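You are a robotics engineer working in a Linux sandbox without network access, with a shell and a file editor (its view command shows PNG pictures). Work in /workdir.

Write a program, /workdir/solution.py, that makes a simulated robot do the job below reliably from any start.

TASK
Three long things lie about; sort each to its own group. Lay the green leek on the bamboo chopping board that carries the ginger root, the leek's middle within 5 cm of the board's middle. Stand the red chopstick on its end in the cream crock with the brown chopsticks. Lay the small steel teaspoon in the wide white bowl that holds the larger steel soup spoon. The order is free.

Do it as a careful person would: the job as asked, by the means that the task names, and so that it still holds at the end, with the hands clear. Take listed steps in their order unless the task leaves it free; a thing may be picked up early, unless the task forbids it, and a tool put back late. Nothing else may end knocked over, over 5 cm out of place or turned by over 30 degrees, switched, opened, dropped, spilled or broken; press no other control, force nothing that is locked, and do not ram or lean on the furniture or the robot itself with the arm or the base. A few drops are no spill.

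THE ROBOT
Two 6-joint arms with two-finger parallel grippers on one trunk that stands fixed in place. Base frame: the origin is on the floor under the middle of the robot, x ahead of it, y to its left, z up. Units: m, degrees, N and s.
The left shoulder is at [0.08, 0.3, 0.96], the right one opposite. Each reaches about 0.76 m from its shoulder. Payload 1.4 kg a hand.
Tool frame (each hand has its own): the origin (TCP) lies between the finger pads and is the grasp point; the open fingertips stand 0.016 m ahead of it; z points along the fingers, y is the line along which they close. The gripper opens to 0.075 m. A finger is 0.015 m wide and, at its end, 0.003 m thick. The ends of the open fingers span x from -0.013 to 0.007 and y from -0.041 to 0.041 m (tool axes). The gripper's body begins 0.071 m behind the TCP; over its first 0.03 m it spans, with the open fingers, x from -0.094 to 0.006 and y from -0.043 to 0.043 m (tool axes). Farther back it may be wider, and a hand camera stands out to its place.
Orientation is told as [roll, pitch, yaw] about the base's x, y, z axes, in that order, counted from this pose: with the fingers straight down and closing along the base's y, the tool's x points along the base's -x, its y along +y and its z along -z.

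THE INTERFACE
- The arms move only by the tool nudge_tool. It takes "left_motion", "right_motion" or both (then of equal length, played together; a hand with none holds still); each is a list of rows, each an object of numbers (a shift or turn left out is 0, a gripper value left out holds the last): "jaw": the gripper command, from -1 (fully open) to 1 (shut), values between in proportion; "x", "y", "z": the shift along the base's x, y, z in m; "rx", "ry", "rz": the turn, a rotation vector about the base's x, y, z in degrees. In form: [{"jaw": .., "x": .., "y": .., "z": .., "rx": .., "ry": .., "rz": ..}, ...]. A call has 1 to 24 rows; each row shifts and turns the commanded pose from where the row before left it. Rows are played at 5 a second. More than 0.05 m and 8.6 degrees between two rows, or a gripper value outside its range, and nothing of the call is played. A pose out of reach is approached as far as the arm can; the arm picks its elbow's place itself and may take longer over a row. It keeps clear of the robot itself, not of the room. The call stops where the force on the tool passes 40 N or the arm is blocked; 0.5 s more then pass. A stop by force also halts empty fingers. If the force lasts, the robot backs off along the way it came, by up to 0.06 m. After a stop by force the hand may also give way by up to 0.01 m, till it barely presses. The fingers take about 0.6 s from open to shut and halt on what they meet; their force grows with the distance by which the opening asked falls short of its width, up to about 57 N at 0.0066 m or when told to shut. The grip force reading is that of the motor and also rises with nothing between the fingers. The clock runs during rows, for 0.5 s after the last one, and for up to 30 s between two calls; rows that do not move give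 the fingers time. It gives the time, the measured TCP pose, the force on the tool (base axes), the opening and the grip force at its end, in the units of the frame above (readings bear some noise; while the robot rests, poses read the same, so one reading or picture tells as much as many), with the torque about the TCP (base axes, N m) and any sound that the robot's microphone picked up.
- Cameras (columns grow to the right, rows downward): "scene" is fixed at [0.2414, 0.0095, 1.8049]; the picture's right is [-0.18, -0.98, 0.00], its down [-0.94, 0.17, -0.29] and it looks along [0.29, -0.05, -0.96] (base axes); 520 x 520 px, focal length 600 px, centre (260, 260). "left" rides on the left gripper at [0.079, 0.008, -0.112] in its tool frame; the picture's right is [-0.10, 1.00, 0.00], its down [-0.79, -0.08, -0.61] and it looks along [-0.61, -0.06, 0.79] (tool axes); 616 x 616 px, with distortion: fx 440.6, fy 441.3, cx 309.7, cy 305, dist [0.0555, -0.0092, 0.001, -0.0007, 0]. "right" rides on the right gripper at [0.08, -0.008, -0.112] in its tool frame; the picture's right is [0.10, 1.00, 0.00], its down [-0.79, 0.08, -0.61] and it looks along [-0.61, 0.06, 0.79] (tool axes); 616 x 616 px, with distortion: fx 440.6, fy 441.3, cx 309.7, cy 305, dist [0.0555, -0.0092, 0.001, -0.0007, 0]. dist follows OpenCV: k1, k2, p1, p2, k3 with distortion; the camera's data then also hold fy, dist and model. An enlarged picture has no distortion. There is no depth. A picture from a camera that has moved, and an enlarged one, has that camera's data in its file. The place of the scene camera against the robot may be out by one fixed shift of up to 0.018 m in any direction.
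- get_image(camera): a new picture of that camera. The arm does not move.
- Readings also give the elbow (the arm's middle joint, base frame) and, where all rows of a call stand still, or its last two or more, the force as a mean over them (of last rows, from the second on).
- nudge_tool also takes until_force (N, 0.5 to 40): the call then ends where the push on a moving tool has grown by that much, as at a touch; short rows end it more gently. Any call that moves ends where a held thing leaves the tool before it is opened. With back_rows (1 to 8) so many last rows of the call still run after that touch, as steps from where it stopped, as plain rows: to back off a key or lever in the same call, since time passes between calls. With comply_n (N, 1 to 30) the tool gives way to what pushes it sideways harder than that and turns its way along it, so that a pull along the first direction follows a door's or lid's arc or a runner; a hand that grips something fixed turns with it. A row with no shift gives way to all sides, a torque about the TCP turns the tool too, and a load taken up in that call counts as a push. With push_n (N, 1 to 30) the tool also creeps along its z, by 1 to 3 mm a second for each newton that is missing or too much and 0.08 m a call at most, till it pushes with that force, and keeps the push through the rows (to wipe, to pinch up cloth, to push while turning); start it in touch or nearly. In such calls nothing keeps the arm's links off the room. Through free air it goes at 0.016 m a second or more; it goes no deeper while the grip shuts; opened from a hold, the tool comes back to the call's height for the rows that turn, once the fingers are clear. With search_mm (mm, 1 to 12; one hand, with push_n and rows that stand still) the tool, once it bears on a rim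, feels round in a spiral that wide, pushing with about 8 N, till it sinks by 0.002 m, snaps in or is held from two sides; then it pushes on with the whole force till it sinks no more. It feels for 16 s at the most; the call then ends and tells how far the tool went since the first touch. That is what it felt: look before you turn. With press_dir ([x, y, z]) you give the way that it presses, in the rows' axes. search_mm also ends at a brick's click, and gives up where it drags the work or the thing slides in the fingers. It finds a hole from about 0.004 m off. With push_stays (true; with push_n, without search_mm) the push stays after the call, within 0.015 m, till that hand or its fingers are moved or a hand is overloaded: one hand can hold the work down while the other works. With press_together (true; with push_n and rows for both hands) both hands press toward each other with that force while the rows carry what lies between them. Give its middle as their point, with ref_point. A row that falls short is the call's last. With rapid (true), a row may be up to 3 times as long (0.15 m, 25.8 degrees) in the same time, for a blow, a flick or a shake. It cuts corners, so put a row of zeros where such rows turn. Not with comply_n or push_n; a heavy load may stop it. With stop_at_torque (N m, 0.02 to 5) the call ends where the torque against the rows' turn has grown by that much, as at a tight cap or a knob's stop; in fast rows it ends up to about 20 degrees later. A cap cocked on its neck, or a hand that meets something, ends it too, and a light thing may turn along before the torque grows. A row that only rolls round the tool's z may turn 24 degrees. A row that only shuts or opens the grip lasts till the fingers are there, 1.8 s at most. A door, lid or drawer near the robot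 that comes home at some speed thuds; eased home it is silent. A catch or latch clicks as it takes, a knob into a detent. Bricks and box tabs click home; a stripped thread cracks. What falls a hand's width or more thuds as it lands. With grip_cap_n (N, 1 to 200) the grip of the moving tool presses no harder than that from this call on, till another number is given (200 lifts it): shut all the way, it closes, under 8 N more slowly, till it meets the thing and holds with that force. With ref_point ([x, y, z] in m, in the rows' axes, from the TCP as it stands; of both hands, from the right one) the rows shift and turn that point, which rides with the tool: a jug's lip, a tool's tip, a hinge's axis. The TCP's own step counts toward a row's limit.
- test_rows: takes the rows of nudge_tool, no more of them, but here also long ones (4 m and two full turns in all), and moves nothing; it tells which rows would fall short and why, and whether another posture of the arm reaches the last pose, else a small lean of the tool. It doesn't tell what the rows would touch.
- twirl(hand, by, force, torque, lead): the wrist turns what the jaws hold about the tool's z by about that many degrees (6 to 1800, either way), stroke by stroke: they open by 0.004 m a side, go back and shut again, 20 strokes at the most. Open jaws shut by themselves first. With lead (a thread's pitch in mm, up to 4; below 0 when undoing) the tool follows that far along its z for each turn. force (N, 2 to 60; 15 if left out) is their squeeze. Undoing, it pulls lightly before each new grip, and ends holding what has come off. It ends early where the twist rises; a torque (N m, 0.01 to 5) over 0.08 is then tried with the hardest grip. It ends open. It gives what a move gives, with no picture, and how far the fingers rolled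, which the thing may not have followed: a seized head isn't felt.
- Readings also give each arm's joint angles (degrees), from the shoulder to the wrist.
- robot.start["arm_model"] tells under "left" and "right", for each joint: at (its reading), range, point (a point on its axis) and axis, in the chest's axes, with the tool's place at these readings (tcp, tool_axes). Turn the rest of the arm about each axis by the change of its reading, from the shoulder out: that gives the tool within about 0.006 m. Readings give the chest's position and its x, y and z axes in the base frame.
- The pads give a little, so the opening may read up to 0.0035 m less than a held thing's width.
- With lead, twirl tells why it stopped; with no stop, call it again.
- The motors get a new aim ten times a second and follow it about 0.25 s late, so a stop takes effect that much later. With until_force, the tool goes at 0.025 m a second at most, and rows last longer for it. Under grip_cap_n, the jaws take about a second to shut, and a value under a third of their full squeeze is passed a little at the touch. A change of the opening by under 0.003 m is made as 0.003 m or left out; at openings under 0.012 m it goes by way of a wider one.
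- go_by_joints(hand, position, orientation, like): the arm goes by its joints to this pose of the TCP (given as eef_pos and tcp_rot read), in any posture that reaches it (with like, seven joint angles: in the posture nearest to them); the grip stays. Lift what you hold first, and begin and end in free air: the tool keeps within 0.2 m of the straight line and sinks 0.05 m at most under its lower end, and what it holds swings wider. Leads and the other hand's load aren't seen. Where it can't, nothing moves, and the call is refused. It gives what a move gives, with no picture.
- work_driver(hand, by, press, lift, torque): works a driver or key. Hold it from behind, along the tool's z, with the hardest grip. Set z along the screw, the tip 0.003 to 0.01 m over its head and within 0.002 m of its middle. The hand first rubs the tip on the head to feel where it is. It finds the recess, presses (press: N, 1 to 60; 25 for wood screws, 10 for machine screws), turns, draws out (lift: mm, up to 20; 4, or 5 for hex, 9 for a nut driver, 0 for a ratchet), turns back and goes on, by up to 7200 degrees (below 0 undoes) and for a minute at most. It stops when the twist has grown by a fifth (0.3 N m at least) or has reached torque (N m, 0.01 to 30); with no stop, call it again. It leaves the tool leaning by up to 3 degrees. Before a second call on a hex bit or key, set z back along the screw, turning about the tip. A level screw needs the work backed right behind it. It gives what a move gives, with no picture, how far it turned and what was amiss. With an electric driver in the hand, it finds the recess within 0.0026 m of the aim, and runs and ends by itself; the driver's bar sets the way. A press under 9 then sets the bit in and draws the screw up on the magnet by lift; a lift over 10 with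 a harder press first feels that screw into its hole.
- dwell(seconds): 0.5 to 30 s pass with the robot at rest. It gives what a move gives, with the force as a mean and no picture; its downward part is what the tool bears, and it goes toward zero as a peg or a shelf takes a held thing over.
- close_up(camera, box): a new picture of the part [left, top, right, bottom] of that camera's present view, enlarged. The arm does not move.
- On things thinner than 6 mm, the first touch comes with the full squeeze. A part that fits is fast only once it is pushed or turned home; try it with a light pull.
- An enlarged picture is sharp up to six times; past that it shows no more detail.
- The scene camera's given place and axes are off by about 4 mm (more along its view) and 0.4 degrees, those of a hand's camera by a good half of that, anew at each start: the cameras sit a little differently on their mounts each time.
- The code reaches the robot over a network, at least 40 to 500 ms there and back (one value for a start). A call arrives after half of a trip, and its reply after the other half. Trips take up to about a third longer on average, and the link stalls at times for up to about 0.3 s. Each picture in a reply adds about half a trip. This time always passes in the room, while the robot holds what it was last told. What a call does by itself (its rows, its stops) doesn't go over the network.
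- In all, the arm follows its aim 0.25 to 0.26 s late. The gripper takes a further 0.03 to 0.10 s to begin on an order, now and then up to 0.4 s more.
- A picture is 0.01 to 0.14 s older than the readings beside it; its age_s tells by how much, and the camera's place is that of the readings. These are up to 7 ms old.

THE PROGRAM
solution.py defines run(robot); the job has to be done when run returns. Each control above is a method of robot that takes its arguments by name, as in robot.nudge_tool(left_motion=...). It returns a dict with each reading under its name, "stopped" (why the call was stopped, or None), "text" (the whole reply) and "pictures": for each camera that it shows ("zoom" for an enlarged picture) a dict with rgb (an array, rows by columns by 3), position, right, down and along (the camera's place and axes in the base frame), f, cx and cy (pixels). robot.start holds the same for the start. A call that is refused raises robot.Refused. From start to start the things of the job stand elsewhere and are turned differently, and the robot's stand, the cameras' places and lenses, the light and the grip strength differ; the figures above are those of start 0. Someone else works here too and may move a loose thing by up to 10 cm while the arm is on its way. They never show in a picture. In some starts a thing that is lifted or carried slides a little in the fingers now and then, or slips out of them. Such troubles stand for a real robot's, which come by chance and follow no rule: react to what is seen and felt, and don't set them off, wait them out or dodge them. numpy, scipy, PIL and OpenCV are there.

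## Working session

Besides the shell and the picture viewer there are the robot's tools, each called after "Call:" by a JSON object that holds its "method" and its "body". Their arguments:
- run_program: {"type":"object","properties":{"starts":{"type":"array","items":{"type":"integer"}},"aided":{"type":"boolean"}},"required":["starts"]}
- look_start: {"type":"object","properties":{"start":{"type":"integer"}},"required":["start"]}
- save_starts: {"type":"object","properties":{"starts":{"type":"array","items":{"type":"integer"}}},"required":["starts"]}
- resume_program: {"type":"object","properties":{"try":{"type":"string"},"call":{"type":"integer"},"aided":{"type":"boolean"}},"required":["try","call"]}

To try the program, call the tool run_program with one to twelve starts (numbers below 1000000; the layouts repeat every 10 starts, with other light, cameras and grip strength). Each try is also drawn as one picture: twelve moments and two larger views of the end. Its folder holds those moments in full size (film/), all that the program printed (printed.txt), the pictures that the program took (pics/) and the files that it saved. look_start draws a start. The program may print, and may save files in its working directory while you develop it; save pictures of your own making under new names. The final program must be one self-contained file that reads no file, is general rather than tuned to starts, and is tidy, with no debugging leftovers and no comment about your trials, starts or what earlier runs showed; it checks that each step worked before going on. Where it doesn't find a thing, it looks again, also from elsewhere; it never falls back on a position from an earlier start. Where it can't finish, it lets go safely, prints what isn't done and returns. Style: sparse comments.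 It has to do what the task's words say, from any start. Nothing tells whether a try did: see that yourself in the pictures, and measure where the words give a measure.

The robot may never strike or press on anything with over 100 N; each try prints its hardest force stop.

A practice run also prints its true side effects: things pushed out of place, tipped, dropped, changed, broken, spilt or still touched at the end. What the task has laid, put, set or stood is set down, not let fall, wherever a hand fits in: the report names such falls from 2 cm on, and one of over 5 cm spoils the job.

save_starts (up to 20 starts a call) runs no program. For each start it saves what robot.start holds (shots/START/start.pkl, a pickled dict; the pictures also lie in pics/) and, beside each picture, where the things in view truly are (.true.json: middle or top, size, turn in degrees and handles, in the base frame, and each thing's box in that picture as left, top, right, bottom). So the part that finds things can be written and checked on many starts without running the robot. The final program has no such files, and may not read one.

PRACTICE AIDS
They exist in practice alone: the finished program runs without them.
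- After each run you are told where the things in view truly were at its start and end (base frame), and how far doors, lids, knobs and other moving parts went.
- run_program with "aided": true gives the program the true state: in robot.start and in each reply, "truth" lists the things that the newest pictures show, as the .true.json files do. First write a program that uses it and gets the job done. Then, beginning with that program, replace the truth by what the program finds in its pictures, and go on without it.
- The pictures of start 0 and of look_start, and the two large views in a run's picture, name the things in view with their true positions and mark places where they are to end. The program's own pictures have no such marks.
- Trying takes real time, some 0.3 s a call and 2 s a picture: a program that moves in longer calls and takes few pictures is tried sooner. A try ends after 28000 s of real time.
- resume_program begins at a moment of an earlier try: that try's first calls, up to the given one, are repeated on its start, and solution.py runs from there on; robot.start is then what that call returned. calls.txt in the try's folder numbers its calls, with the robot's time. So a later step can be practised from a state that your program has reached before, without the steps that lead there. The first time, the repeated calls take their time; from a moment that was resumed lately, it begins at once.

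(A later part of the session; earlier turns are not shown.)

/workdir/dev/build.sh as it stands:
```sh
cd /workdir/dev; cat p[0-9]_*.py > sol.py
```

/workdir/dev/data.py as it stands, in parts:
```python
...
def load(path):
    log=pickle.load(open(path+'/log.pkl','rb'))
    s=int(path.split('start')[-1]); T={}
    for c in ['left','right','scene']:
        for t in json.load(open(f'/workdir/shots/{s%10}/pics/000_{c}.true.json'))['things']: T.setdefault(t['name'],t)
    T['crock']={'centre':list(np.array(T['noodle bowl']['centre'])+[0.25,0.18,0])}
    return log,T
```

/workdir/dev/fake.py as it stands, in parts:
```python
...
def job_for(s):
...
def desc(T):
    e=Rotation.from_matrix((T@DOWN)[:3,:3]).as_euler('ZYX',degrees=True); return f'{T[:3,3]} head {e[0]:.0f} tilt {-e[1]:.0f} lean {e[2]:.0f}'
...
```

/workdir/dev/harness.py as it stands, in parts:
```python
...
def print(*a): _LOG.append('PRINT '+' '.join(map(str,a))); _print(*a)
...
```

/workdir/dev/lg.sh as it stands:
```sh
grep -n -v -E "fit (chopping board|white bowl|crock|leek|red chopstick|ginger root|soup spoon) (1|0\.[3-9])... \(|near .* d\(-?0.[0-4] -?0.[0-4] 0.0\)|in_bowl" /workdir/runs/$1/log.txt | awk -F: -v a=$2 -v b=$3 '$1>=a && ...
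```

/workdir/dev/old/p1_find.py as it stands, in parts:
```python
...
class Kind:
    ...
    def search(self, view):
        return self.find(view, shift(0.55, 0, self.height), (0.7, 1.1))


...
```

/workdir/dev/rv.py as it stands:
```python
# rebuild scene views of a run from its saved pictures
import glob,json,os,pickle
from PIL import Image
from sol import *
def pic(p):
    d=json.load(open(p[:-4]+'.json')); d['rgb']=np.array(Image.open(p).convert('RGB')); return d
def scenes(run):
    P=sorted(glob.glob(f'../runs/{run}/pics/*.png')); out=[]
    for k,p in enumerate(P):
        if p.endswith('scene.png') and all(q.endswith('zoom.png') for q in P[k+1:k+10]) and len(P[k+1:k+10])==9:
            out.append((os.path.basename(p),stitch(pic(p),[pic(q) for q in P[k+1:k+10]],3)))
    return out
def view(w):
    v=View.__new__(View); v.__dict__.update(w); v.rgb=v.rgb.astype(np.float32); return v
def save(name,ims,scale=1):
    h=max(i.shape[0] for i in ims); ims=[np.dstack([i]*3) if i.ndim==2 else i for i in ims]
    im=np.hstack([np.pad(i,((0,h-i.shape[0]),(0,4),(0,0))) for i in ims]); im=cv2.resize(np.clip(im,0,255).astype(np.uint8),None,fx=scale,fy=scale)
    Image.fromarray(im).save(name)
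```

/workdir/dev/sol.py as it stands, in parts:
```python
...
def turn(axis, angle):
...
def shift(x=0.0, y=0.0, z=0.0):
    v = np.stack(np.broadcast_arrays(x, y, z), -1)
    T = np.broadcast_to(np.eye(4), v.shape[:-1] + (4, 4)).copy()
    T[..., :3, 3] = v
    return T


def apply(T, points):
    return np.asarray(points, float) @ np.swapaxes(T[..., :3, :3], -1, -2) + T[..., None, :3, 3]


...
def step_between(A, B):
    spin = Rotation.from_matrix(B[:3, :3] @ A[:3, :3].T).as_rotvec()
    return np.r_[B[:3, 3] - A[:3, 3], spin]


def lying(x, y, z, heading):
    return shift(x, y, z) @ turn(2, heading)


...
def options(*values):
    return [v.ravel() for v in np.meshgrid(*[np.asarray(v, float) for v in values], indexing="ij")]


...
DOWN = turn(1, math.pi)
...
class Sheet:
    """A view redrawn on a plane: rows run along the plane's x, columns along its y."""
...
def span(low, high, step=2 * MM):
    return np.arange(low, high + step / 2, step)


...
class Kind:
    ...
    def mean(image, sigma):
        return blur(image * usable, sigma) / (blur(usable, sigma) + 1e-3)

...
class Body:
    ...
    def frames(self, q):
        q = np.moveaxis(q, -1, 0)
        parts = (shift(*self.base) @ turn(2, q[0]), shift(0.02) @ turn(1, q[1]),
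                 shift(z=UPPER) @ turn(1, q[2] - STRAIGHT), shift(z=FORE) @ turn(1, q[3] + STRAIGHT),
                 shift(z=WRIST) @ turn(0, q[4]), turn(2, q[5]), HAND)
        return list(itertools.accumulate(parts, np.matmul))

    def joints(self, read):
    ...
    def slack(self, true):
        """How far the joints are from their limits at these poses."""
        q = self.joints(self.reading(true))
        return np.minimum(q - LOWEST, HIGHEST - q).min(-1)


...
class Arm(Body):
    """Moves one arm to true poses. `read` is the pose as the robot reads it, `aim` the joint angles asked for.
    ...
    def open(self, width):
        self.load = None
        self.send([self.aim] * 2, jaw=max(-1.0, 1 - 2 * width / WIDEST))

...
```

```bash
cd /workdir/dev && sh lg.sh 010_start24 160 200 | cut -c1-170; echo ...; sh lg.sh 010_start24 536 586| cut -c1-170; echo; sh lg.sh 010_start19 30 60| cut -c1-170; grep -n "fit teaspoon" ../runs/010_start19/log.txt | head -12
```

```text
sort_chopstick 
draw_chopstick 
pick right red chopstick
  #110 t261 r n3 d(0 0 0) jaw0.36 -> (245.5 -546.6 990.5) F[-1, 3, -1] w24.0 g0 
  #111 t265 r n16 d(198 170 -3) -> (439.6 -377.9 988.6) F[-1, 0, 0] w24.0 g0 
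  #112 t269 r n16 d(19 300 -103) -> (462.2 -80.9 888.4) F[-4, -2, 0] w24.0 g0  miss(1.5 -2.2 -2.4)
  #113 pic right 
    look right fixes11 (451.5 -82.5 886.9) h-2 t12 l10
    fit red chopstick near 0.64 d(-1.0 -0.4 0.0) h0.3 p0.0 r0
  #114 t273 r n7 d(-5 6 -39) -> (458.8 -71.2 853.5) F[-1, -1, 2] w24.0 g0  miss(-1.6 -0.6 2.6)
  #115 pic right 
    look right fixes12 (448.1 -72.6 851.7) h-2 t12 l10
    fit red chopstick near 0.63 d(-3.0 -0.0 0.0) h-0.0 p0.0 r0
  #116 t276 r n6 d(-1 5 -23) -> (458.3 -67.5 830.0) F[0, 0, 1] w24.0 g0 
  #117 t278 r n5 d(2 -1 -1) -> (457.6 -68.0 826.7) F[-3, -3, 0] w24.0 g0 
  #118 t280 r n5 d(3 0 2) -> (461.0 -67.1 826.4) F[-2, -2, 0] w24.0 g0  miss(0.8 -0.4 -2.7)
  #119 t282 r n6 d(-2 2 -12) -> (462.0 -65.0 819.8) F[0, 0, 4] w24.0 g1  miss(1.8 0.3 5.2)
  #120 t284 r n4 d(0 0 0) jaw1.00 -> (462.5 -65.9 818.2) F[-1, 0, 2] w5.4 g30 
  #121 pic right TRUE chopstick [495, -63, 804] y0.0 t12
    look right fixes13 (451.6 -67.3 815.7) h-2 t12 l10
    hold (27.9 0.0 -19.5) h180.0 p-12.3 r0
  #122 t288 r n5 d(8 3 24) -> (464.2 -64.3 826.2) F[2, 0, -3] w5.4 g30  miss(1.9 1.3 5.5)
  #123 t292 r n15 d(-122 -2 5) -> (341.9 -65.3 834.8) F[4, 2, -2] w5.4 g30  miss(0.2 1.2 11.3)
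  #124 t294 r n8 d(-5 -4 -20) -> (341.4 -66.2 825.0) F[0, 0, 1] w5.4 g30  miss(-0.3 0.3 8.4)
  #125 t296 r n3 d(0 0 0) jaw0.36 -> (341.1 -66.8 824.1) F[0, 0, 2] w24.3 g0 
survey 
  #126 t298 r n8 d(8 -7 85) -> (346.4 -75.1 898.9) F[0, 1, -2] w24.3 g0  miss(4.7 3.4 9.0)
  #127 t302 r n14 d(48 -267 87) -> (395.4 -341.0 987.2) F[3, 1, -2] w24.3 g0 
  #128 t305 r n14 d(-155 -201 2) -> (241.1 -540.7 995.5) F[-2, 3, -2] w24.3 g0  miss(2.9 -1.5 -3.3)
  #129 pic scene TRUE leek [443, 65, 829] y-110.0 t0; chopstick [374, -62, 803] y0.0 t0
    fit chopping board 0.95 (409.4 138.5 818.0) h88.8 p0.0 r0
    fit white bowl 0.87 (408.8 -274.7 885.0) h0.0 p0.0 r0
    fit crock 0.38 (661.3 -93.6 933.0) h0.0 p0.0 r0
    fit leek 0.99 (429.3 64.0 829.0) h-110.1 p0.0 r0
    fit red chopstick 0.69 (359.4 -65.0 803.0) h-179.5 p0.0 r0
    fit ginger root 0.57 (332.1 258.0 829.0) h88.8 p0.0 r0
    fit soup spoon 0.64 (382.7 -280.6 888.0) h-91.8 p0.0 r0
...
  #363 pic left TRUE chopstick [566, -232, 842] y-79.0 t10
    look left fixes7 (519.1 157.2 1040.1) h-60 t40 l-0
    fit crock near 0.30 d(-1.6 4.8 0.0) h0.0 p0.0 r0
  #364 t838 r n21 d(29 8 259) -> (578.0 -143.7 1111.1) F[0, 1, -2] w5.7 g29 
  #365 t843 r n21 d(-15 -2 86) -> (564.0 -145.7 1200.2) F[5, 1, 2] w5.4 g29 
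  #366 t848 r n21 d(-34 -4 63) -> (530.4 -150.0 1264.5) F[3, 2, 2] w5.4 g30 
  #367 t853 r n21 d(29 18 -132) -> (556.0 -133.1 1142.7) F[-2, 0, 0] w5.4 g30  miss(-3.2 -2.7 -10.6)
  #368 pic left TRUE chopstick [573, -124, 1066] y12.0 t97
    look left fixes8 (519.4 156.6 1039.9) h-60 t40 l-0
    fit crock near 0.32 d(-2.5 4.7 0.0) h0.0 p0.0 r0
    fit chopstick's end 0.94 d(0.0 -3.0 0.0) h0.0 p0.0 r-0
  #369 t858 r n9 d(68 23 4) -> (621.5 -110.5 1144.7) F[-4, -1, -1] w5.4 g30 
  #370 t860 r n5 d(-2 0 18) -> (622.7 -109.8 1153.3) F[-3, -1, -1] w5.4 g30  miss(1.0 -0.7 0.3)
  #371 pic left TRUE chopstick [642, -98, 1077] y19.0 t99
    look left fixes9 (519.5 156.5 1039.9) h-60 t40 l-0
    fit crock near 0.32 d(-1.6 4.6 0.0) h0.0 p0.0 r0
    fit chopstick's end 0.90 d(0.0 -1.0 0.0) h0.0 p0.0 r-0
  #372 t864 r n5 d(-7 0 17) -> (619.3 -108.9 1163.6) F[2, 0, -1] w5.4 g29 
  #373 t866 r n5 d(8 -0 -36) -> (622.5 -109.3 1147.3) F[-1, 1, 1] w5.4 g30 
  #374 t868 r n5 d(-8 -1 30) -> (619.0 -109.4 1157.6) F[1, 0, -2] w5.4 g29  miss(-1.8 0.1 4.8)
set_down right
  #375 t871 r n14 d(-12 -5 -150) -> (605.2 -114.5 1031.7) F[1, 0, 2] w5.4 g30 
  #376 t873 r n6 d(11 3 -10) -> (613.2 -112.5 1012.5) F[-4, -1, 1] w5.4 g30 
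  #377 t875 r n5 d(6 5 6) -> (620.2 -108.4 1019.5) F[-7, -2, 1] w5.4 g30  miss(-0.3 0.8 -2.0)
  #378 t877 r n6 d(-1 -3 -10) -> (621.6 -110.4 1012.2) F[0, 1, 3] w5.4 g29  miss(1.1 -1.2 2.6)
  #379 t879 r n3 d(0 0 0) jaw0.43 -> (621.3 -109.9 1012.1) F[-1, -1, 1] w21.6 g0 
    released at (635.0 -104.1 936.3) h-162.9 p-82.1 r-179
  #380 t882 r n12 d(8 2 181) -> (632.2 -107.2 1176.4) F[0, 0, -2] w21.6 g0  miss(11.4 2.3 23.8)
  #381 t885 r n9 d(-74 -22 -17) -> (559.5 -129.5 1168.1) F[4, 1, 1] w21.6 g0  miss(0.3 1.0 15.1)
  #382 pic left TRUE chopstick [636, -101, 921] y18.0 t113; chopstick [702, -67, 928] y35.0 t79
    look left fixes10 (519.6 156.0 1039.6) h-60 t40 l-0
    fit chopstick's end 0.98 d(-20.9 -87.1 0.0) h24.0 p0.0 r0
survey 
  #383 t891 r n15 d(-52 -305 -172) -> (504.1 -434.5 1000.1) F[-3, 2, -1] w21.6 g0 
  #384 t895 r n15 d(-263 -101 -21) -> (241.3 -535.2 977.3) F[-1, 5, -2] w21.6 g0  miss(2.9 4.2 -22.0)
  #385 t900 l n22 d(-298 385 -33) -> (240.5 538.5 992.9) F[2, 2, 0] w75.1 g0  miss(1.1 1.7 2.4)
  #386 pic scene TRUE chopstick [636, -101, 921] y18.0 t113
    fit chopping board 0.95 (409.1 138.1 818.0) h-91.1 p0.0 r0
    fit white bowl 0.86 (408.8 -274.7 885.0) h0.0 p0.0 r0
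    fit crock 0.37 (661.3 -93.6 933.0) h0.0 p0.0 r0
    fit leek 0.99 (409.6 140.0 829.0) h-90.2 p0.0 r0
    fit red chopstick 0.63 (656.4 -97.1 803.0) h24.4 p0.0 r0
    fit ginger root 0.57 (332.1 258.0 829.0) h-91.1 p0.0 r0
    fit soup spoon 0.63 (382.7 -280.6 888.0) h-91.8 p0.0 r0
sort_chopstick 
draw_chopstick 
PRINT no way to take the red chopstick
survey 

  #23 pic right 
    look right fixes2 (366.2 -97.2 1006.6) h15 t15 l-1
  #24 t54 r n20 d(-143 -435 -4) -> (227.9 -544.5 997.7) F[3, -2, 3] w75.0 g0  miss(0.4 -2.3 0.4)
sort_teaspoon 
pick right teaspoon
  #25 t57 r n3 d(0 0 0) jaw0.36 -> (228.0 -544.4 997.6) F[2, -2, 2] w24.0 g0 
  #26 t61 r n17 d(202 159 5) -> (425.4 -383.3 1001.7) F[-4, 1, -2] w24.0 g0 
  #27 t65 r n17 d(28 316 -98) -> (454.8 -69.0 908.7) F[-3, -2, 0] w24.0 g0  miss(-2.3 0.2 2.6)
  #28 pic right 
    look right fixes3 (450.9 -55.8 910.7) h-1 t23 l-10
    fit teaspoon near 0.67 d(4.8 -1.5 0.0) h-1.9 p0.0 r0
  #29 t70 r n9 d(-2 -15 -64) -> (456.6 -79.6 847.5) F[3, 2, 0] w24.0 g0  miss(-0.2 -0.5 -0.7)
  #30 pic right TRUE teaspoon [511, -153, 807] y-13.0 t13
    look right fixes4 (451.4 -65.2 848.8) h-2 t23 l-10
    fit teaspoon near 0.17 FAIL d(-4.4 -0.3 0.0) h-0.2 p0.0 r0
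PRINT the teaspoon is not where it was
survey 
  #31 t73 r n8 d(4 15 70) -> (458.8 -70.1 902.1) F[0, -1, -2] w24.0 g0  miss(0.2 -0.5 -5.2)
  #32 t77 r n17 d(-35 -317 90) -> (428.0 -385.6 997.5) F[4, 0, 1] w24.0 g0 
  #33 t81 r n17 d(-198 -156 -8) -> (227.1 -541.2 995.1) F[1, 1, 0] w24.0 g0  miss(-1.0 1.6 -2.5)
  #34 pic scene 
    fit chopping board 0.79 (502.0 206.0 818.0) h90.0 p0.0 r0
    fit white bowl 0.93 (473.5 -213.9 885.0) h0.0 p0.0 r0
    fit crock 0.43 (723.9 -31.9 933.0) h0.0 p0.0 r0
    fit leek 0.99 (613.0 146.7 829.0) h-89.7 p0.0 r0
    fit red chopstick 0.80 (548.0 -3.2 803.0) h0.4 p0.0 r0
    fit ginger root 0.65 (423.5 320.1 829.0) h90.0 p0.0 r0
    fit soup spoon 0.69 (450.0 -218.3 888.0) h-88.9 p0.0 r0
    fit teaspoon 0.55 (317.7 -244.5 807.0) h-84.2 p0.0 r0
16:    fit teaspoon 0.69 (480.3 -74.0 807.0) h-4.5 p0.0 r0
17:    fit teaspoon near 0.69 d(0.0 0.0 0.0) h0.0 p0.0 r0
40:    fit teaspoon near 0.67 d(4.8 -1.5 0.0) h-1.9 p0.0 r0
44:    fit teaspoon near 0.17 FAIL d(-4.4 -0.3 0.0) h-0.2 p0.0 r0
60:    fit teaspoon 0.55 (317.7 -244.5 807.0) h-84.2 p0.0 r0
67:    fit teaspoon 0.42 FAIL (426.5 374.7 807.0) h174.0 p0.0 r0
74:    fit teaspoon 0.42 FAIL (326.5 -250.9 807.0) h95.1 p0.0 r0
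81:    fit teaspoon 0.50 (508.6 -145.1 807.0) h160.9 p0.0 r0
82:    fit teaspoon near 0.53 d(0.0 0.0 0.0) h0.0 p0.0 r0
97:    fit teaspoon 0.54 (317.7 -244.6 807.0) h-84.2 p0.0 r0
104:    fit teaspoon 0.42 FAIL (426.4 374.6 807.0) h173.8 p0.0 r0
111:    fit teaspoon 0.44 FAIL (325.9 -260.0 807.0) h-95.9 p0.0 r0
```

```bash
cd /workdir/dev && cat > v1.py <<'E'
from rv import *
ims=[]
for run,k in (('010_start25',0),('010_start19',1),('010_start24',-1)):
    S=scenes(run); v=S[k][1]
    sh=Sheet(v,lying(0.52,-0.02,0.81,math.pi),(0.5,0.85))
    ims.append(sh.rgb)
save('/tmp/a.png',[np.vstack(ims)],1.1)
E
python v1.py
```

```text
(no output)
```

View /tmp/a.png

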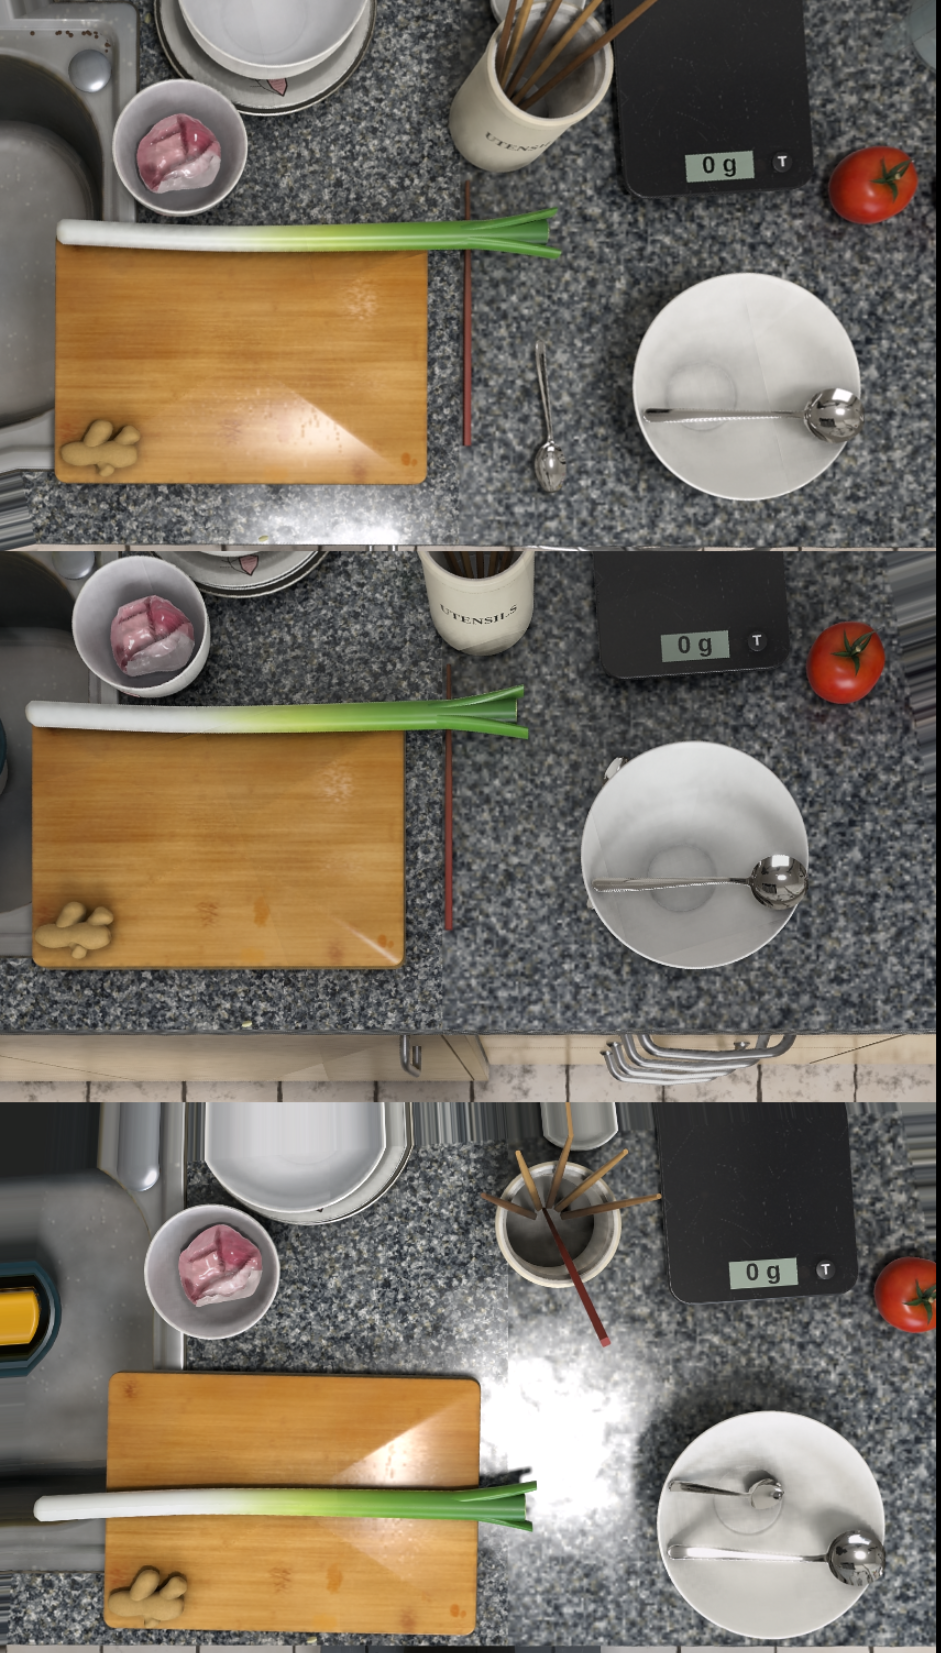

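```bash
cd /workdir/dev && cat fake.py; grep -n "crock near" ../runs/010_start{15,23}/log.txt; grep -n -A6 '!!' ../runs/010_start{17,18}/log.txt | cut -c1-190
```

```text
# kinematic stand-in for offline planning checks
import pickle,time,sys,p0_base
import sol
from sol import *
p0_base.View=View
np.set_printoptions(precision=3,suppress=True,linewidth=200)
D=pickle.load(open('cache.pkl','rb'))
class R: pass
def job_for(s):
    v,T,H,st=D[s]; r=R(); r.start=pickle.load(open(f'../shots/{s}/start.pkl','rb')); j=Job(r)
    for a in j.arms: a.read=a.home
    try: at=pickle.load(open(f'/tmp/at{s}.pkl','rb')); K={getattr(k,'name',k):k for k in SHAPES}; j.at={K[n]:p for n,p in at.items()}
    except FileNotFoundError:
        t=time.time(); j.note(v); print('note %.1fs'%(time.time()-t)); pickle.dump({getattr(k,'name',k):p for k,p in j.at.items()},open(f'/tmp/at{s}.pkl','wb'))
    e=j.at[BOARD][0,3]-0.17+(0.036 if s%10==4 else 0)
    j.arms[0].counter=[np.array([x,y,0.8]) for x in(e,0.8) for y in(-0.4,0.3)]
    return j
def desc(T):
    e=Rotation.from_matrix((T@DOWN)[:3,:3]).as_euler('ZYX',degrees=True); return f'{T[:3,3]} head {e[0]:.0f} tilt {-e[1]:.0f} lean {e[2]:.0f}'
def dth(T):
    e=Rotation.from_matrix((T)[:3,:3]).as_euler('ZYX',degrees=True); return f'{T[:3,3]} head {e[0]:.0f} pitch {e[1]:.0f} roll {e[2]:.0f}'
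if __name__=='__main__':
  for s in map(int,sys.argv[1:]):
    j=job_for(s); print('start',s,len(j.at),'spoon',dth(j.at[TEASPOON]),'bowl',j.at[BOWL][:2,3])
    t=time.time(); arm,g=j.plan_teaspoon(); hold=squared(inverse(g)); m,goal=j.plan_bowl(arm,hold,j.bowl_places()); tool=goal@inverse(hold)
    print('  spoon',arm.side,desc(j.at[TEASPOON]@g),'gap %.3f'%j.room(arm,TEASPOON).gap(j.at[TEASPOON]@g,hand_balls(0.024)),'| goal',dth(inverse(j.at[BOWL])@goal),'| tool',desc(tool),'gap %.3f'%j.room(arm).gap(tool,hand_balls(0.02)),'%.1fs'%(time.time()-t))
    j.at.pop(TEASPOON); t=time.time()
    standing={a:j.standing_grips(a) for a in j.arms}; arm,g,goal,lift=j.plan_drawing(standing)
    print('  draw',arm.side,desc(j.at[CHOPSTICK]@g),'to',dth(goal),lift,[len(x[0]) for x in standing.values()],'%.1fs'%(time.time()-t))
    for a,end in itertools.product(j.arms,(0,math.pi)):
        st=goal@turn(2,end); r=j.rate_standing(a,st[None],standing[a])[0]
        for k in best_first(r,1):
            g=standing[a][0][k]; hold=squared(inverse(g)); m,c=j.plan_crock(a,hold); tool=c@inverse(hold)
            print('  stand',a.side,'%.3f'%r[k],desc(st@g),'| crock',tool[:3,3],tool[:3,2],'gap %.3f'%j.room(a,BROWN_STICKS).gap(tool,hand_balls(0.02)),np.degrees(a.joints(tool)).round())
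    j.at.pop(CHOPSTICK)
    def pick(arm,kind,g):
        hold=squared(inverse(g)); goal=j.plan_board(arm,hold,j.at[LEEK])[1]
        print('  leek',arm.side,desc(j.at[LEEK]@g),np.degrees(arm.joints(j.at[LEEK]@g)).round(),'|',desc(goal@inverse(hold)),goal[:2,3]-j.at[BOARD][:2,3],'%.1fs'%(time.time()-t)); raise Trouble
    j.pick=pick; t=time.time()
    try: j.sort_leek()
    except Trouble as e: print(e,end='')
../runs/010_start15/log.txt:148:    fit crock near 0.33 d(-3.5 7.3 0.0) h0.0 p0.0 r0
../runs/010_start15/log.txt:170:    fit crock near 0.32 d(-3.0 6.7 0.0) h0.0 p0.0 r0
../runs/010_start15/log.txt:175:    fit crock near 0.33 d(-2.7 6.7 0.0) h0.0 p0.0 r0
../runs/010_start15/log.txt:180:    fit crock near 0.32 d(-2.7 6.7 0.0) h0.0 p0.0 r0
../runs/010_start23/log.txt:153:    fit crock near 0.34 d(-5.6 -7.2 0.0) h0.0 p0.0 r0
../runs/010_start23/log.txt:175:    fit crock near 0.36 d(-5.1 -6.9 0.0) h0.0 p0.0 r0
../runs/010_start23/log.txt:180:    fit crock near 0.36 d(-5.1 -7.0 0.0) h0.0 p0.0 r0
../runs/010_start23/log.txt:187:    fit crock near 0.35 d(-5.4 -6.9 0.0) h0.0 p0.0 r0
../runs/010_start17/log.txt:52:  #35 t84 r n12 d(4 5 105) -> (413.7 -138.3 902.0) F[0, 0, -1] w0.0 g10 !! stopped in row 10 (right hand): the held thing left the tool; the commanded pose is 
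../runs/010_start17/log.txt-53-PRINT the teaspoon slipped out of the fingers
../runs/010_start17/log.txt-54-survey 
../runs/010_start17/log.txt-55-  #37 t87 r n6 d(-1 32 8) -> (412.3 -106.5 912.0) F[-4, -3, -1] w0.0 g10  miss(-0.3 0.5 -0.1)
../runs/010_start17/log.txt-56-  #38 t90 r n14 d(-21 -293 77) -> (391.8 -399.1 984.8) F[1, 0, -1] w0.0 g10 
../runs/010_start17/log.txt-57-  #39 t94 r n14 d(-191 -161 17) -> (200.8 -562.1 1003.9) F[3, -2, 1] w0.0 g10  miss(-2.3 2.1 1.5)
../runs/010_start17/log.txt-58-  #40 pic scene TRUE teaspoon [423, -156, 807] y176.0 t5
--
../runs/010_start18/log.txt:202:  #132 t352 l n8 d(-21 10 39) -> (536.2 200.9 860.3) F[0, 0, 1] w0.0 g18 !! stopped in row 7 (left hand): the held thing left the tool; the commanded pose is 
../runs/010_start18/log.txt-203-PRINT the leek slipped out of the fingers
../runs/010_start18/log.txt-204-survey 
../runs/010_start18/log.txt-205-  #134 t356 l n6 d(18 -12 22) -> (554.0 190.1 886.5) F[-6, 2, -1] w0.0 g18  miss(-0.7 0.3 0.3)
../runs/010_start18/log.txt-206-  #135 t362 l n22 d(-341 356 120) -> (214.3 547.3 1001.1) F[2, 3, 2] w0.0 g18  miss(1.1 1.7 0.4)
../runs/010_start18/log.txt-207-  #136 pic scene TRUE leek [545, 192, 829] y-91.0 t0
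../runs/010_start18/log.txt-208-    fit chopping board 0.86 (466.0 242.0 818.0) h90.0 p0.0 r0
```

```bash
cd /workdir/dev && cat > v1.py <<'E'
from rv import *
V=pickle.load(open('../runs/010_start19/views.pkl','rb'))
print([(v[0],v[1]) for v in V][:20])
V=[v for v in V if v[1] in('left','right')]
ims=[v[2]['rgb'] for v in V[5:11]]
save('/tmp/a.png',[np.vstack([np.hstack(ims[:3]),np.hstack(ims[3:])])],0.75)
E
python v1.py
```

```text
[(14, 'scene'), (16, 'left'), (18, 'left'), (21, 'right'), (23, 'right'), (28, 'right'), (30, 'right'), (46, 'left'), (50, 'right'), (54, 'left'), (68, 'left'), (72, 'right'), (76, 'left'), (80, 'right'), (84, 'left'), (88, 'right'), (102, 'left'), (106, 'right'), (110, 'left'), (125, 'right')]
```

View /tmp/a.png

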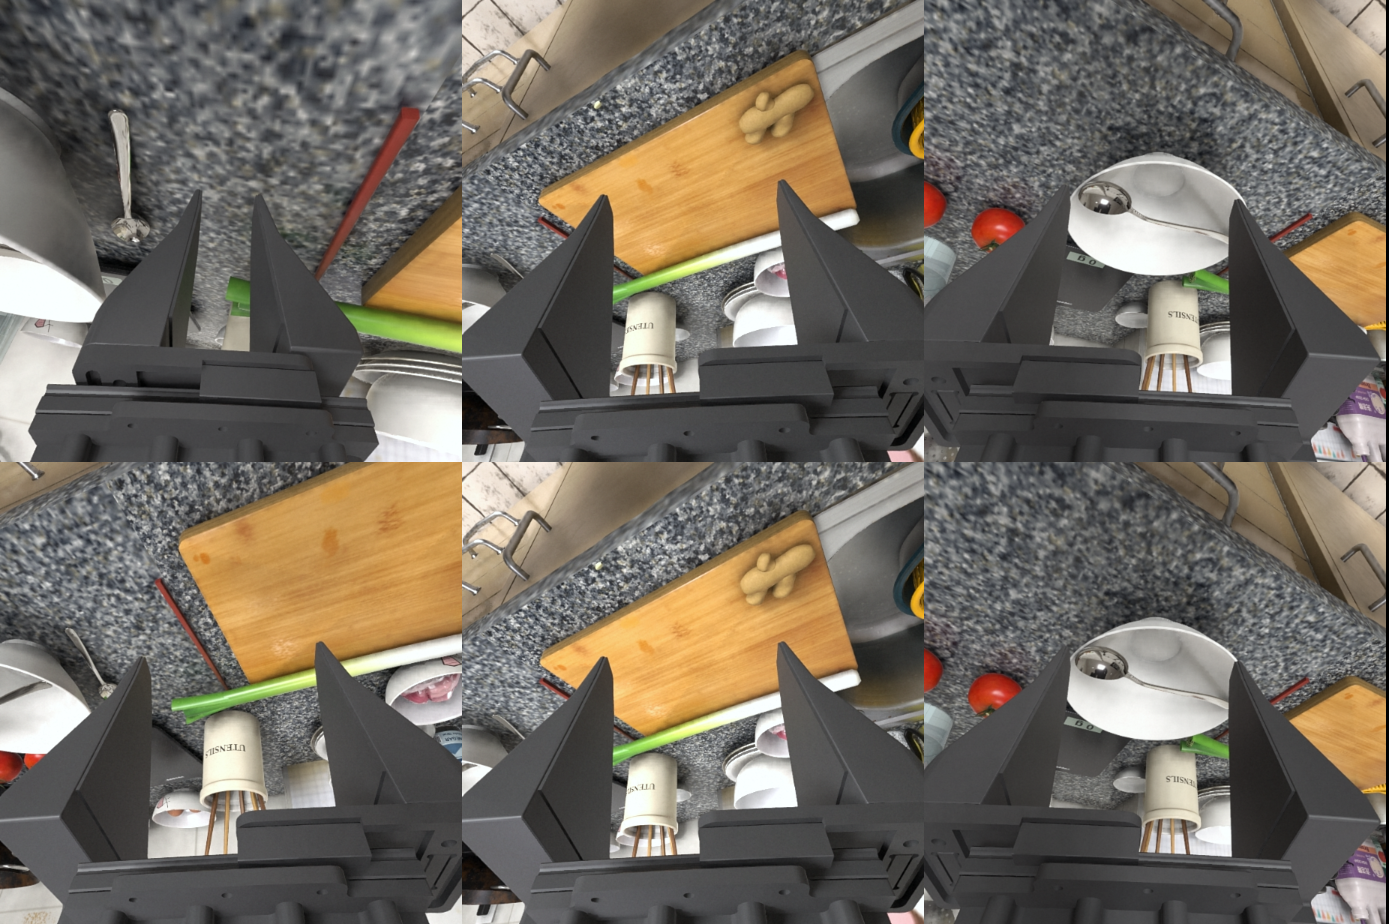

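```bash
cd /workdir/dev && sh build.sh && cat sol.py - > ../solution.py <<'E'

def run(robot):
    import pickle
    rng=np.random.default_rng(1); out=[]
    arms=[Arm(robot,'left'),Arm(robot,'right')]
    for k in range(400):
        arm=arms[k%2]
        h,t,l=rng.uniform(-100,100),rng.uniform(-20,48),rng.uniform(-35,35)
        y=rng.uniform(-0.15,0.35)*arm.sign; z=rng.choice([0.815,0.815,0.88,0.95])
        A=lying(0.45,y,z,math.radians(h))@turn(1,-math.radians(t))@turn(0,math.radians(l))@DOWN
        B=shift(-0.25)@A
        if arm.slack(A[None])[0]<0.03: continue
        P=[arm.read,A]+[shift(-0.02*i)@A for i in range(1,13)]
        rows=[dict(zip(("x","y","z","rx","ry","rz"),(step_between(a,b)*np.repeat([1,180/math.pi],3)).tolist())) for a,b in zip(P,P[1:])]
        try: r=robot.test_rows(**{arm.side+'_motion':rows})
        except robot.Refused as e: print('refused',e); continue
        if len(out)<4: print(round(h),round(t),round(l),round(y,2),r['text'],list(r))
        out.append((arm.side,P[1:],r['text']))
    pickle.dump(out,open('probe.pkl','wb')); print(len(out))
E
```

```text
(no output)
```

Call:
{"method": "run_program", "body": {"starts": [4], "aided": true}}

```text
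start 4: the program ran to its end; ended at 28 s after 238 calls; force stops 0; side effects: none; picture: runs/011_start4/film.png
truly, at the start (base frame, m): leek middle [0.524, 0.078, 0.829], turned -91.0 degrees; bamboo chopping board middle [0.418, 0.139, 0.809], turned -91.0 degrees; bamboo chopstick middle [0.495, -0.06, 0.803], turned 0.0 degrees; crock top [0.67, -0.09, 0.81], turned -90.0 degrees; teaspoon middle [0.354, -0.123, 0.807], turned 12.0 degrees; noodle bowl middle [0.42, -0.27, 0.842], turned -90.0 degrees; ginger root middle [0.337, 0.265, 0.829], turned -91.0 degrees; soup spoon middle [0.396, -0.273, 0.889], turned -91.0 degrees; small rice bowl middle [0.627, 0.201, 0.828], turned -110.0 degrees; piece of raw pork middle [0.631, 0.202, 0.824]; lettuce leaf middle [0.53, 0.483, 0.714], turned 138.0 degrees; top drawer middle [0.518, -0.322, 0.678], slid to 0.0 (shut 0.0, open 0.475); lettuce leaf middle [0.541, 0.492, 0.684], turned -43.0 degrees; lettuce leaf middle [0.564, 0.517, 0.714], turned -43.0 degrees; lettuce leaf middle [0.604, 0.48, 0.698], turned 47.0 degrees; yellow draining basket middle [0.565, 0.517, 0.689], turned -43.0 degrees
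truly, at the end (base frame, m): leek middle [0.524, 0.078, 0.829], turned -91.0 degrees; bamboo chopping board middle [0.418, 0.139, 0.809], turned -91.0 degrees; bamboo chopstick middle [0.495, -0.06, 0.803], turned 0.0 degrees; crock top [0.67, -0.09, 0.81], turned -90.0 degrees; teaspoon middle [0.354, -0.123, 0.807], turned 12.0 degrees; noodle bowl middle [0.42, -0.27, 0.842], turned -90.0 degrees; ginger root middle [0.337, 0.265, 0.829], turned -91.0 degrees; soup spoon middle [0.396, -0.273, 0.889], turned -91.0 degrees; small rice bowl middle [0.627, 0.201, 0.828], turned -110.0 degrees; piece of raw pork middle [0.631, 0.202, 0.824]; lettuce leaf middle [0.53, 0.483, 0.714], turned 138.0 degrees; top drawer middle [0.518, -0.322, 0.678], slid to 0.0 (shut 0.0, open 0.475); lettuce leaf middle [0.541, 0.492, 0.684], turned -43.0 degrees; lettuce leaf middle [0.564, 0.517, 0.714], turned -43.0 degrees; lettuce leaf middle [0.604, 0.48, 0.698], turned 47.0 degrees; yellow draining basket middle [0.565, 0.517, 0.689], turned -43.0 degrees
truly, parts that move: top drawer slides from 0 (shut) to 475 (open) mm: 0 at the start, 0 to 0 on the way, 0 at the end
2 45 -25 0.32 left hand would fall short: row 8, 9, 10, 11, 12, 13 (row 8: the arm would meet the robot's body; short by 0.008 m and 0.0 degrees; no clear posture reaches the last pose from here; it does with the tool turned by [8.0, 28.0, -9.0] degrees about the base axes) ['stopped', 'text', 'left hand would fall short', 'truth', 'pictures']
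-15 36 -6 -0.12 right hand would fall short: row 8, 9, 10, 11, 12, 13 (row 8: the arm would meet the robot's body; short by 0.005 m and 0.0 degrees; no clear posture reaches the last pose from here; it does with the tool turned by [-5.0, 12.0, -7.0] degrees about the base axes) ['stopped', 'text', 'right hand would fall short', 'truth', 'pictures']
-94 31 3 0.01 left hand would fall short: row 13 (row 13: the arm would meet the robot's body; short by 0.018 m and 0.0 degrees; no clear posture reaches the last pose from here; it does with the tool turned by [1.0, 13.0, -8.0] degrees about the base axes) ['stopped', 'text', 'left hand would fall short', 'truth', 'pictures']
96 45 16 -0.12 every row is in reach ['stopped', 'text', 'every row is in reach', 'truth', 'pictures']
238
```

```bash
cd /workdir/dev && cat > tbody.py <<'E'
import pickle,re,collections
from fake import *
j=job_for(4); A={a.side:a for a in j.arms}
out=pickle.load(open('../runs/011_start4/probe.pkl','rb'))
why=collections.Counter(); pts=[]; ok=[]
for side,P,text in out:
    a=A[side]; m=re.search(r'\(row (\d+): (.*?); short by (\S+) m and (\S+)',text)
    if not m: why['ok']+=1; ok.append((a,P[-1])); continue
    why[m.group(2)]+=1
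    if 'body' in m.group(2):
        r=int(m.group(1))-1; T=shift(float(m.group(3)))@P[r]
        if r==0: print('first row',desc(P[0]),text[:160]); continue
        pts.append((a,T))
print(why)
rows=[]
for a,T in pts:
    q=a.joints(T); F=a.frames(q); s=np.array([1,a.sign,1])
    rows.append((F[3][:3,3]*s,F[4][:3,3]*s,T[:3,3]*s,apply(T,[[0.08,0,-0.112]])[0]*s,np.degrees(q),a.side[0],desc(T).split(']')[1]))
for r in sorted(rows,key=lambda r:r[1][1])[::2]: print('w1',r[0],'w2',r[1],'cam',r[3],r[4].round()[:5],r[5],r[6])
pickle.dump((pts,ok),open('/tmp/body.pkl','wb')) if 0 else None
E
python tbody.py
```

```text
Counter({'ok': 118, "the arm would meet the robot's body": 106, 'joint 6 at its end (1 is at the shoulder)': 13, 'the arm would meet the other arm': 1})
w1 [ 0.228 -0.075  1.039] w2 [ 0.239 -0.1    0.971] cam [ 0.178 -0.167  0.87 ] [-66.  40.  93.  26. -29.] l  head 34 tilt 27 lean -24
w1 [ 0.199 -0.031  1.002] w2 [ 0.216 -0.072  0.943] cam [ 0.188 -0.122  0.82 ] [ 67.  36. 111.  -4.  44.] r  head -31 tilt 48 lean 32
w1 [ 0.237 -0.022  1.024] w2 [ 0.258 -0.059  0.963] cam [ 0.188 -0.116  0.863] [-61.  34. 107.   4. -21.] l  head 23 tilt 29 lean -29
w1 [ 0.224 -0.001  1.005] w2 [ 0.248 -0.047  0.952] cam [ 0.209 -0.008  0.829] [ 62.  33. 115. -12. -28.] r  head 67 tilt 46 lean 24
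w1 [ 0.198 -0.014  1.031] w2 [ 0.211 -0.042  0.964] cam [ 0.136 -0.145  0.918] [-66.  29. 114.  12.  -7.] l  head 43 tilt -1 lean -26
w1 [0.161 0.013 0.999] w2 [ 0.178 -0.036  0.947] cam [0.184 0.021 0.825] [-71.  28. 126. -20. -30.] l  head -69 tilt 46 lean 29
w1 [ 0.185 -0.019  1.057] w2 [ 0.184 -0.015  0.983] cam [ 0.105 -0.05   0.878] [-69.  26. 112.  46. -27.] l  head 25 tilt 27 lean 2
w1 [ 0.223 -0.025  1.015] w2 [ 0.211 -0.002  0.946] cam [0.14 0.11 0.92] [-63.  35. 109.  56. -28.] l  head -45 tilt -9 lean 33
w1 [0.169 0.042 1.024] w2 [0.184 0.005 0.962] cam [ 0.1   -0.072  0.889] [ 67.  20. 131.  -3.  14.] r  head -28 tilt 13 lean 32
w1 [0.188 0.042 1.036] w2 [0.2   0.018 0.968] cam [0.166 0.102 0.867] [ 64.  19. 129.  11.  31.] r  head 53 tilt 27 lean -26
w1 [0.171 0.062 1.041] w2 [0.186 0.032 0.975] cam [0.192 0.13  0.882] [ 65.  14. 134.   5.  14.] r  head 82 tilt 22 lean -21
w1 [0.21  0.069 1.046] w2 [0.229 0.04  0.98 ] cam [0.191 0.114 0.873] [-57.  15. 131.   7.  12.] l  head -68 tilt 29 lean -7
w1 [0.181 0.08  1.042] w2 [0.2   0.046 0.979] cam [0.13  0.087 0.87 ] [-61.  11. 137.   0.  -4.] l  head -36 tilt 30 lean -9
w1 [0.205 0.091 1.046] w2 [0.224 0.064 0.98 ] cam [0.233 0.141 0.869] [-55.  11. 136.   6.  17.] l  head -94 tilt 31 lean 3
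w1 [0.231 0.095 1.038] w2 [0.252 0.068 0.972] cam [0.189 0.039 0.856] [ 50.  15. 134.   4.  27.] r  head -16 tilt 36 lean 11
w1 [0.216 0.113 1.024] w2 [0.247 0.076 0.968] cam [0.184 0.092 0.85 ] [-50.  13. 140. -14.  -2.] l  head -26 tilt 39 lean -14
w1 [0.187 0.086 1.032] w2 [0.189 0.083 0.958] cam [0.213 0.213 0.933] [-59.  13. 139.  26. -24.] l  head -92 tilt -11 lean 21
w1 [0.249 0.102 1.046] w2 [0.26  0.091 0.974] cam [0.193 0.078 0.857] [ 46.  15. 131.  21.  35.] r  head -15 tilt 36 lean -6
w1 [0.249 0.085 1.006] w2 [0.23  0.106 0.937] cam [0.145 0.211 0.931] [-49.  24. 131.  48. -28.] l  head -39 tilt -18 lean 31
w1 [0.161 0.12  1.047] w2 [0.167 0.109 0.974] cam [0.095 0.164 0.873] [ 61.   2. 147.  22.  32.] r  head 25 tilt 26 lean -20
w1 [0.197 0.141 1.055] w2 [0.21  0.125 0.984] cam [0.175 0.228 0.903] [-49.   1. 145.  18.  -7.] l  head -66 tilt 14 lean 11
w1 [0.158 0.155 1.019] w2 [0.166 0.143 0.947] cam [0.178 0.274 0.915] [-56.   2. 156.  10. -33.] l  head -82 tilt -6 lean 34
w1 [0.254 0.131 1.05 ] w2 [0.236 0.147 0.98 ] cam [0.188 0.072 0.878] [-41.  11. 135.  53. -21.] l  head 65 tilt 26 lean 11
w1 [0.231 0.17  1.039] w2 [0.25  0.156 0.969] cam [0.209 0.219 0.857] [-37.   5. 146.  11.  35.] l  head -71 tilt 35 lean -20
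w1 [0.163 0.193 1.053] w2 [0.177 0.178 0.982] cam [0.101 0.135 0.878] [ 46. -14. 158.  20.  23.] r  head -25 tilt 27 lean 7
w1 [0.245 0.177 1.028] w2 [0.239 0.182 0.954] cam [0.194 0.165 0.828] [ 34.   9. 145.  32.  50.] r  head -39 tilt 48 lean -17
w1 [0.25  0.178 1.049] w2 [0.242 0.183 0.975] cam [0.208 0.307 0.934] [ 33.   5. 142.  40.   1.] r  head 77 tilt -6 lean 4
w1 [0.203 0.227 1.006] w2 [0.241 0.208 0.945] cam [0.191 0.25  0.827] [ 27.   3. 161. -19.  43.] r  head 13 tilt 44 lean -34
w1 [0.236 0.212 1.058] w2 [0.228 0.216 0.984] cam [0.185 0.134 0.886] [-26.  -3. 148.  42. -23.] l  head 65 tilt 23 lean 6
w1 [0.142 0.245 1.158] w2 [0.182 0.218 1.102] cam [0.116 0.227 0.984] [ 34. -41. 145.  35.  -8.] r  head 21 tilt 39 lean 16
w1 [0.173 0.244 0.997] w2 [0.209 0.226 0.934] cam [0.164 0.099 0.93 ] [-26.  -0. 169. -21.  18.] l  head 58 tilt -19 lean -32
w1 [0.183 0.236 1.05 ] w2 [0.19  0.232 0.976] cam [0.218 0.138 0.883] [-28. -16. 160.  29. -29.] l  head 96 tilt 22 lean -20
w1 [0.174 0.245 1.05 ] w2 [0.196 0.234 0.981] cam [0.227 0.338 0.899] [-26. -20. 163.  18.   9.] l  head -99 tilt 15 lean 16
w1 [0.175 0.245 1.042] w2 [0.185 0.24  0.969] cam [0.223 0.156 0.869] [ 26. -17. 163.  25.  35.] r  head -100 tilt 27 lean 26
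w1 [0.185 0.265 1.001] w2 [0.238 0.251 0.951] cam [0.185 0.24  0.827] [-15.  -1. 168. -34.  23.] l  head -13 tilt 47 lean -25
w1 [0.228 0.259 1.042] w2 [0.236 0.257 0.969] cam [0.126 0.298 0.901] [ 14.  -5. 155.  24.  27.] r  head 9 tilt 9 lean -26
w1 [0.201 0.264 1.045] w2 [0.215 0.26  0.973] cam [0.137 0.356 0.918] [ 15. -13. 160.  22.  16.] r  head 42 tilt 2 lean -19
w1 [0.198 0.273 1.028] w2 [0.215 0.27  0.956] cam [0.204 0.136 0.943] [-11.  -9. 163.  12.  17.] l  head 80 tilt -18 lean -13
w1 [0.225 0.275 1.045] w2 [0.24  0.272 0.973] cam [0.194 0.223 0.855] [  9.  -7. 155.  20.  36.] r  head -54 tilt 37 lean -8
w1 [0.162 0.282 1.169] w2 [0.204 0.274 1.108] cam [0.13  0.259 0.997] [-10. -40. 142.  42.   8.] l  head 1 tilt 33 lean -14
w1 [0.253 0.282 1.051] w2 [0.253 0.282 0.977] cam [0.134 0.322 0.927] [ -5.  -2. 149.  32. -11.] l  head -14 tilt -1 lean 11
w1 [0.212 0.302 1.053] w2 [0.219 0.302 0.979] cam [0.211 0.177 0.929] [ -1. -13. 157.  30.  -2.] r  head -84 tilt -2 lean 5
w1 [0.135 0.311 1.163] w2 [0.168 0.316 1.098] cam [0.118 0.336 0.974] [  8. -48. 146.  55.  38.] l  head -34 tilt 44 lean -12
w1 [0.271 0.321 1.028] w2 [0.25  0.319 0.957] cam [0.206 0.364 0.837] [  6.   7. 147.  42.  45.] l  head -67 tilt 42 lean -24
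w1 [0.221 0.319 1.06 ] w2 [0.229 0.32  0.986] cam [0.177 0.23  0.899] [ -7. -12. 155.  30.  15.] r  head -62 tilt 17 lean -3
w1 [0.098 0.312 1.153] w2 [0.134 0.323 1.09 ] cam [0.135 0.197 1.041] [ 18. -59. 150.  59.  15.] l  head 77 tilt 2 lean -33
w1 [0.246 0.339 1.044] w2 [0.239 0.337 0.97 ] cam [0.176 0.386 0.861] [ 12.  -1. 151.  36.  37.] l  head -51 tilt 32 lean -20
w1 [0.189 0.341 1.05 ] w2 [0.213 0.349 0.98 ] cam [0.126 0.348 0.877] [ 18. -17. 161.  15.  21.] l  head -6 tilt 27 lean -11
w1 [0.211 0.345 1.097] w2 [0.237 0.352 1.028] cam [0.149 0.307 0.935] [-16. -19. 150.  29. -33.] r  head -11 tilt 24 lean 31
w1 [0.23  0.365 1.027] w2 [0.229 0.365 0.953] cam [0.172 0.243 0.939] [ 21.   1. 154.  26.  25.] l  head 57 tilt -16 lean -19
w1 [0.228 0.364 1.022] w2 [0.247 0.371 0.951] cam [0.184 0.363 0.831] [-21.   2. 155.   7. -49.] r  head 17 tilt 43 lean 29
w1 [0.203 0.384 1.022] w2 [0.208 0.387 0.948] cam [0.176 0.257 0.933] [-31.  -1. 158.  18. -29.] r  head -66 tilt -15 lean 26
w1 [0.225 0.398 1.046] w2 [0.222 0.397 0.972] cam [0.212 0.266 0.937] [ 31.  -2. 150.  33.   9.] l  head 84 tilt -9 lean -4
```

```bash
cd /workdir/dev && cat >> tbody.py <<'E'
print('----')
# for each candidate hand point: spread of its x at the boundary
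P=np.stack(options(span(-0.1,0.12,0.01),[0],span(-0.26,0.02,0.01)),1)
X=np.array([apply(T,P)[:,0] for a,T in pts if abs(T[2,3]-0.815)<0.01])
k=np.argsort(X.std(0))[:4]; print(P[k],X.std(0)[k],X.mean(0)[k],X.max(0)[k])
tc=np.array([T[:3,3]*[1,a.sign,1] for a,T in pts]); print(np.round(tc[np.argsort(tc[:,1])][::3],2).T)
w=np.array([a.frames(a.joints(T))[4][0,3] for a,T in pts]); print(np.sort(w)[-8:])
for a,T in pts:
    if T[2,3]>0.83: print(desc(T),a.frames(a.joints(T))[4][:3,3])
E
python tbody.py | sed -n '/----/,$p'
```

```text
----
[[-0.01  0.   -0.12]
 [-0.    0.   -0.12]
 [-0.01  0.   -0.13]
 [-0.    0.   -0.11]] [0.022 0.022 0.022 0.022] [0.216 0.211 0.213 0.214] [0.259 0.25  0.254 0.256]
[[ 0.22  0.24  0.32  0.22  0.29  0.23  0.23  0.21  0.28  0.31  0.25  0.22  0.32  0.32  0.21  0.25  0.3   0.26  0.23  0.24  0.22  0.26  0.22  0.24  0.23  0.32  0.22  0.28  0.32  0.24  0.24  0.29
   0.24  0.32  0.24  0.26]
 [-0.15 -0.13 -0.12 -0.08 -0.03 -0.01  0.01  0.02  0.04  0.05  0.07  0.09  0.11  0.12  0.14  0.15  0.17  0.18  0.21  0.22  0.23  0.23  0.24  0.25  0.25  0.26  0.27  0.27  0.28  0.28  0.29  0.31
   0.31  0.32  0.33  0.34]
 [ 0.82  0.82  0.82  0.82  0.82  0.82  0.82  0.82  0.82  0.82  0.82  0.82  0.82  0.82  0.82  0.82  0.82  0.82  0.88  0.82  0.82  0.95  0.82  0.82  0.82  0.82  0.82  0.82  0.82  0.82  0.82  0.82
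   0.82  0.82  0.82  0.82]]
[0.253 0.254 0.255 0.258 0.26  0.261 0.265 0.266]
[ 0.257 -0.251  0.95 ] head 37 tilt 34 lean -22 [ 0.182 -0.231  1.103]
[0.257 0.234 0.95 ] head 1 tilt 33 lean -14 [0.204 0.274 1.108]
[ 0.226 -0.151  0.95 ] head 21 tilt 39 lean 16 [ 0.182 -0.218  1.102]
[0.214 0.263 0.95 ] head 77 tilt 2 lean -33 [0.134 0.323 1.09 ]
[0.248 0.322 0.88 ] head 38 tilt 37 lean -10 [0.181 0.306 1.037]
[ 0.228 -0.286  0.88 ] head -18 tilt 13 lean -2 [ 0.235 -0.282  1.052]
[0.233 0.206 0.88 ] head -61 tilt 42 lean 33 [0.124 0.216 1.013]
[ 0.27  -0.271  0.88 ] head -11 tilt 24 lean 31 [ 0.237 -0.352  1.028]
[0.247 0.255 0.88 ] head -0 tilt 16 lean -34 [0.252 0.349 1.024]
[0.216 0.242 0.95 ] head -34 tilt 44 lean -12 [0.168 0.316 1.098]
```

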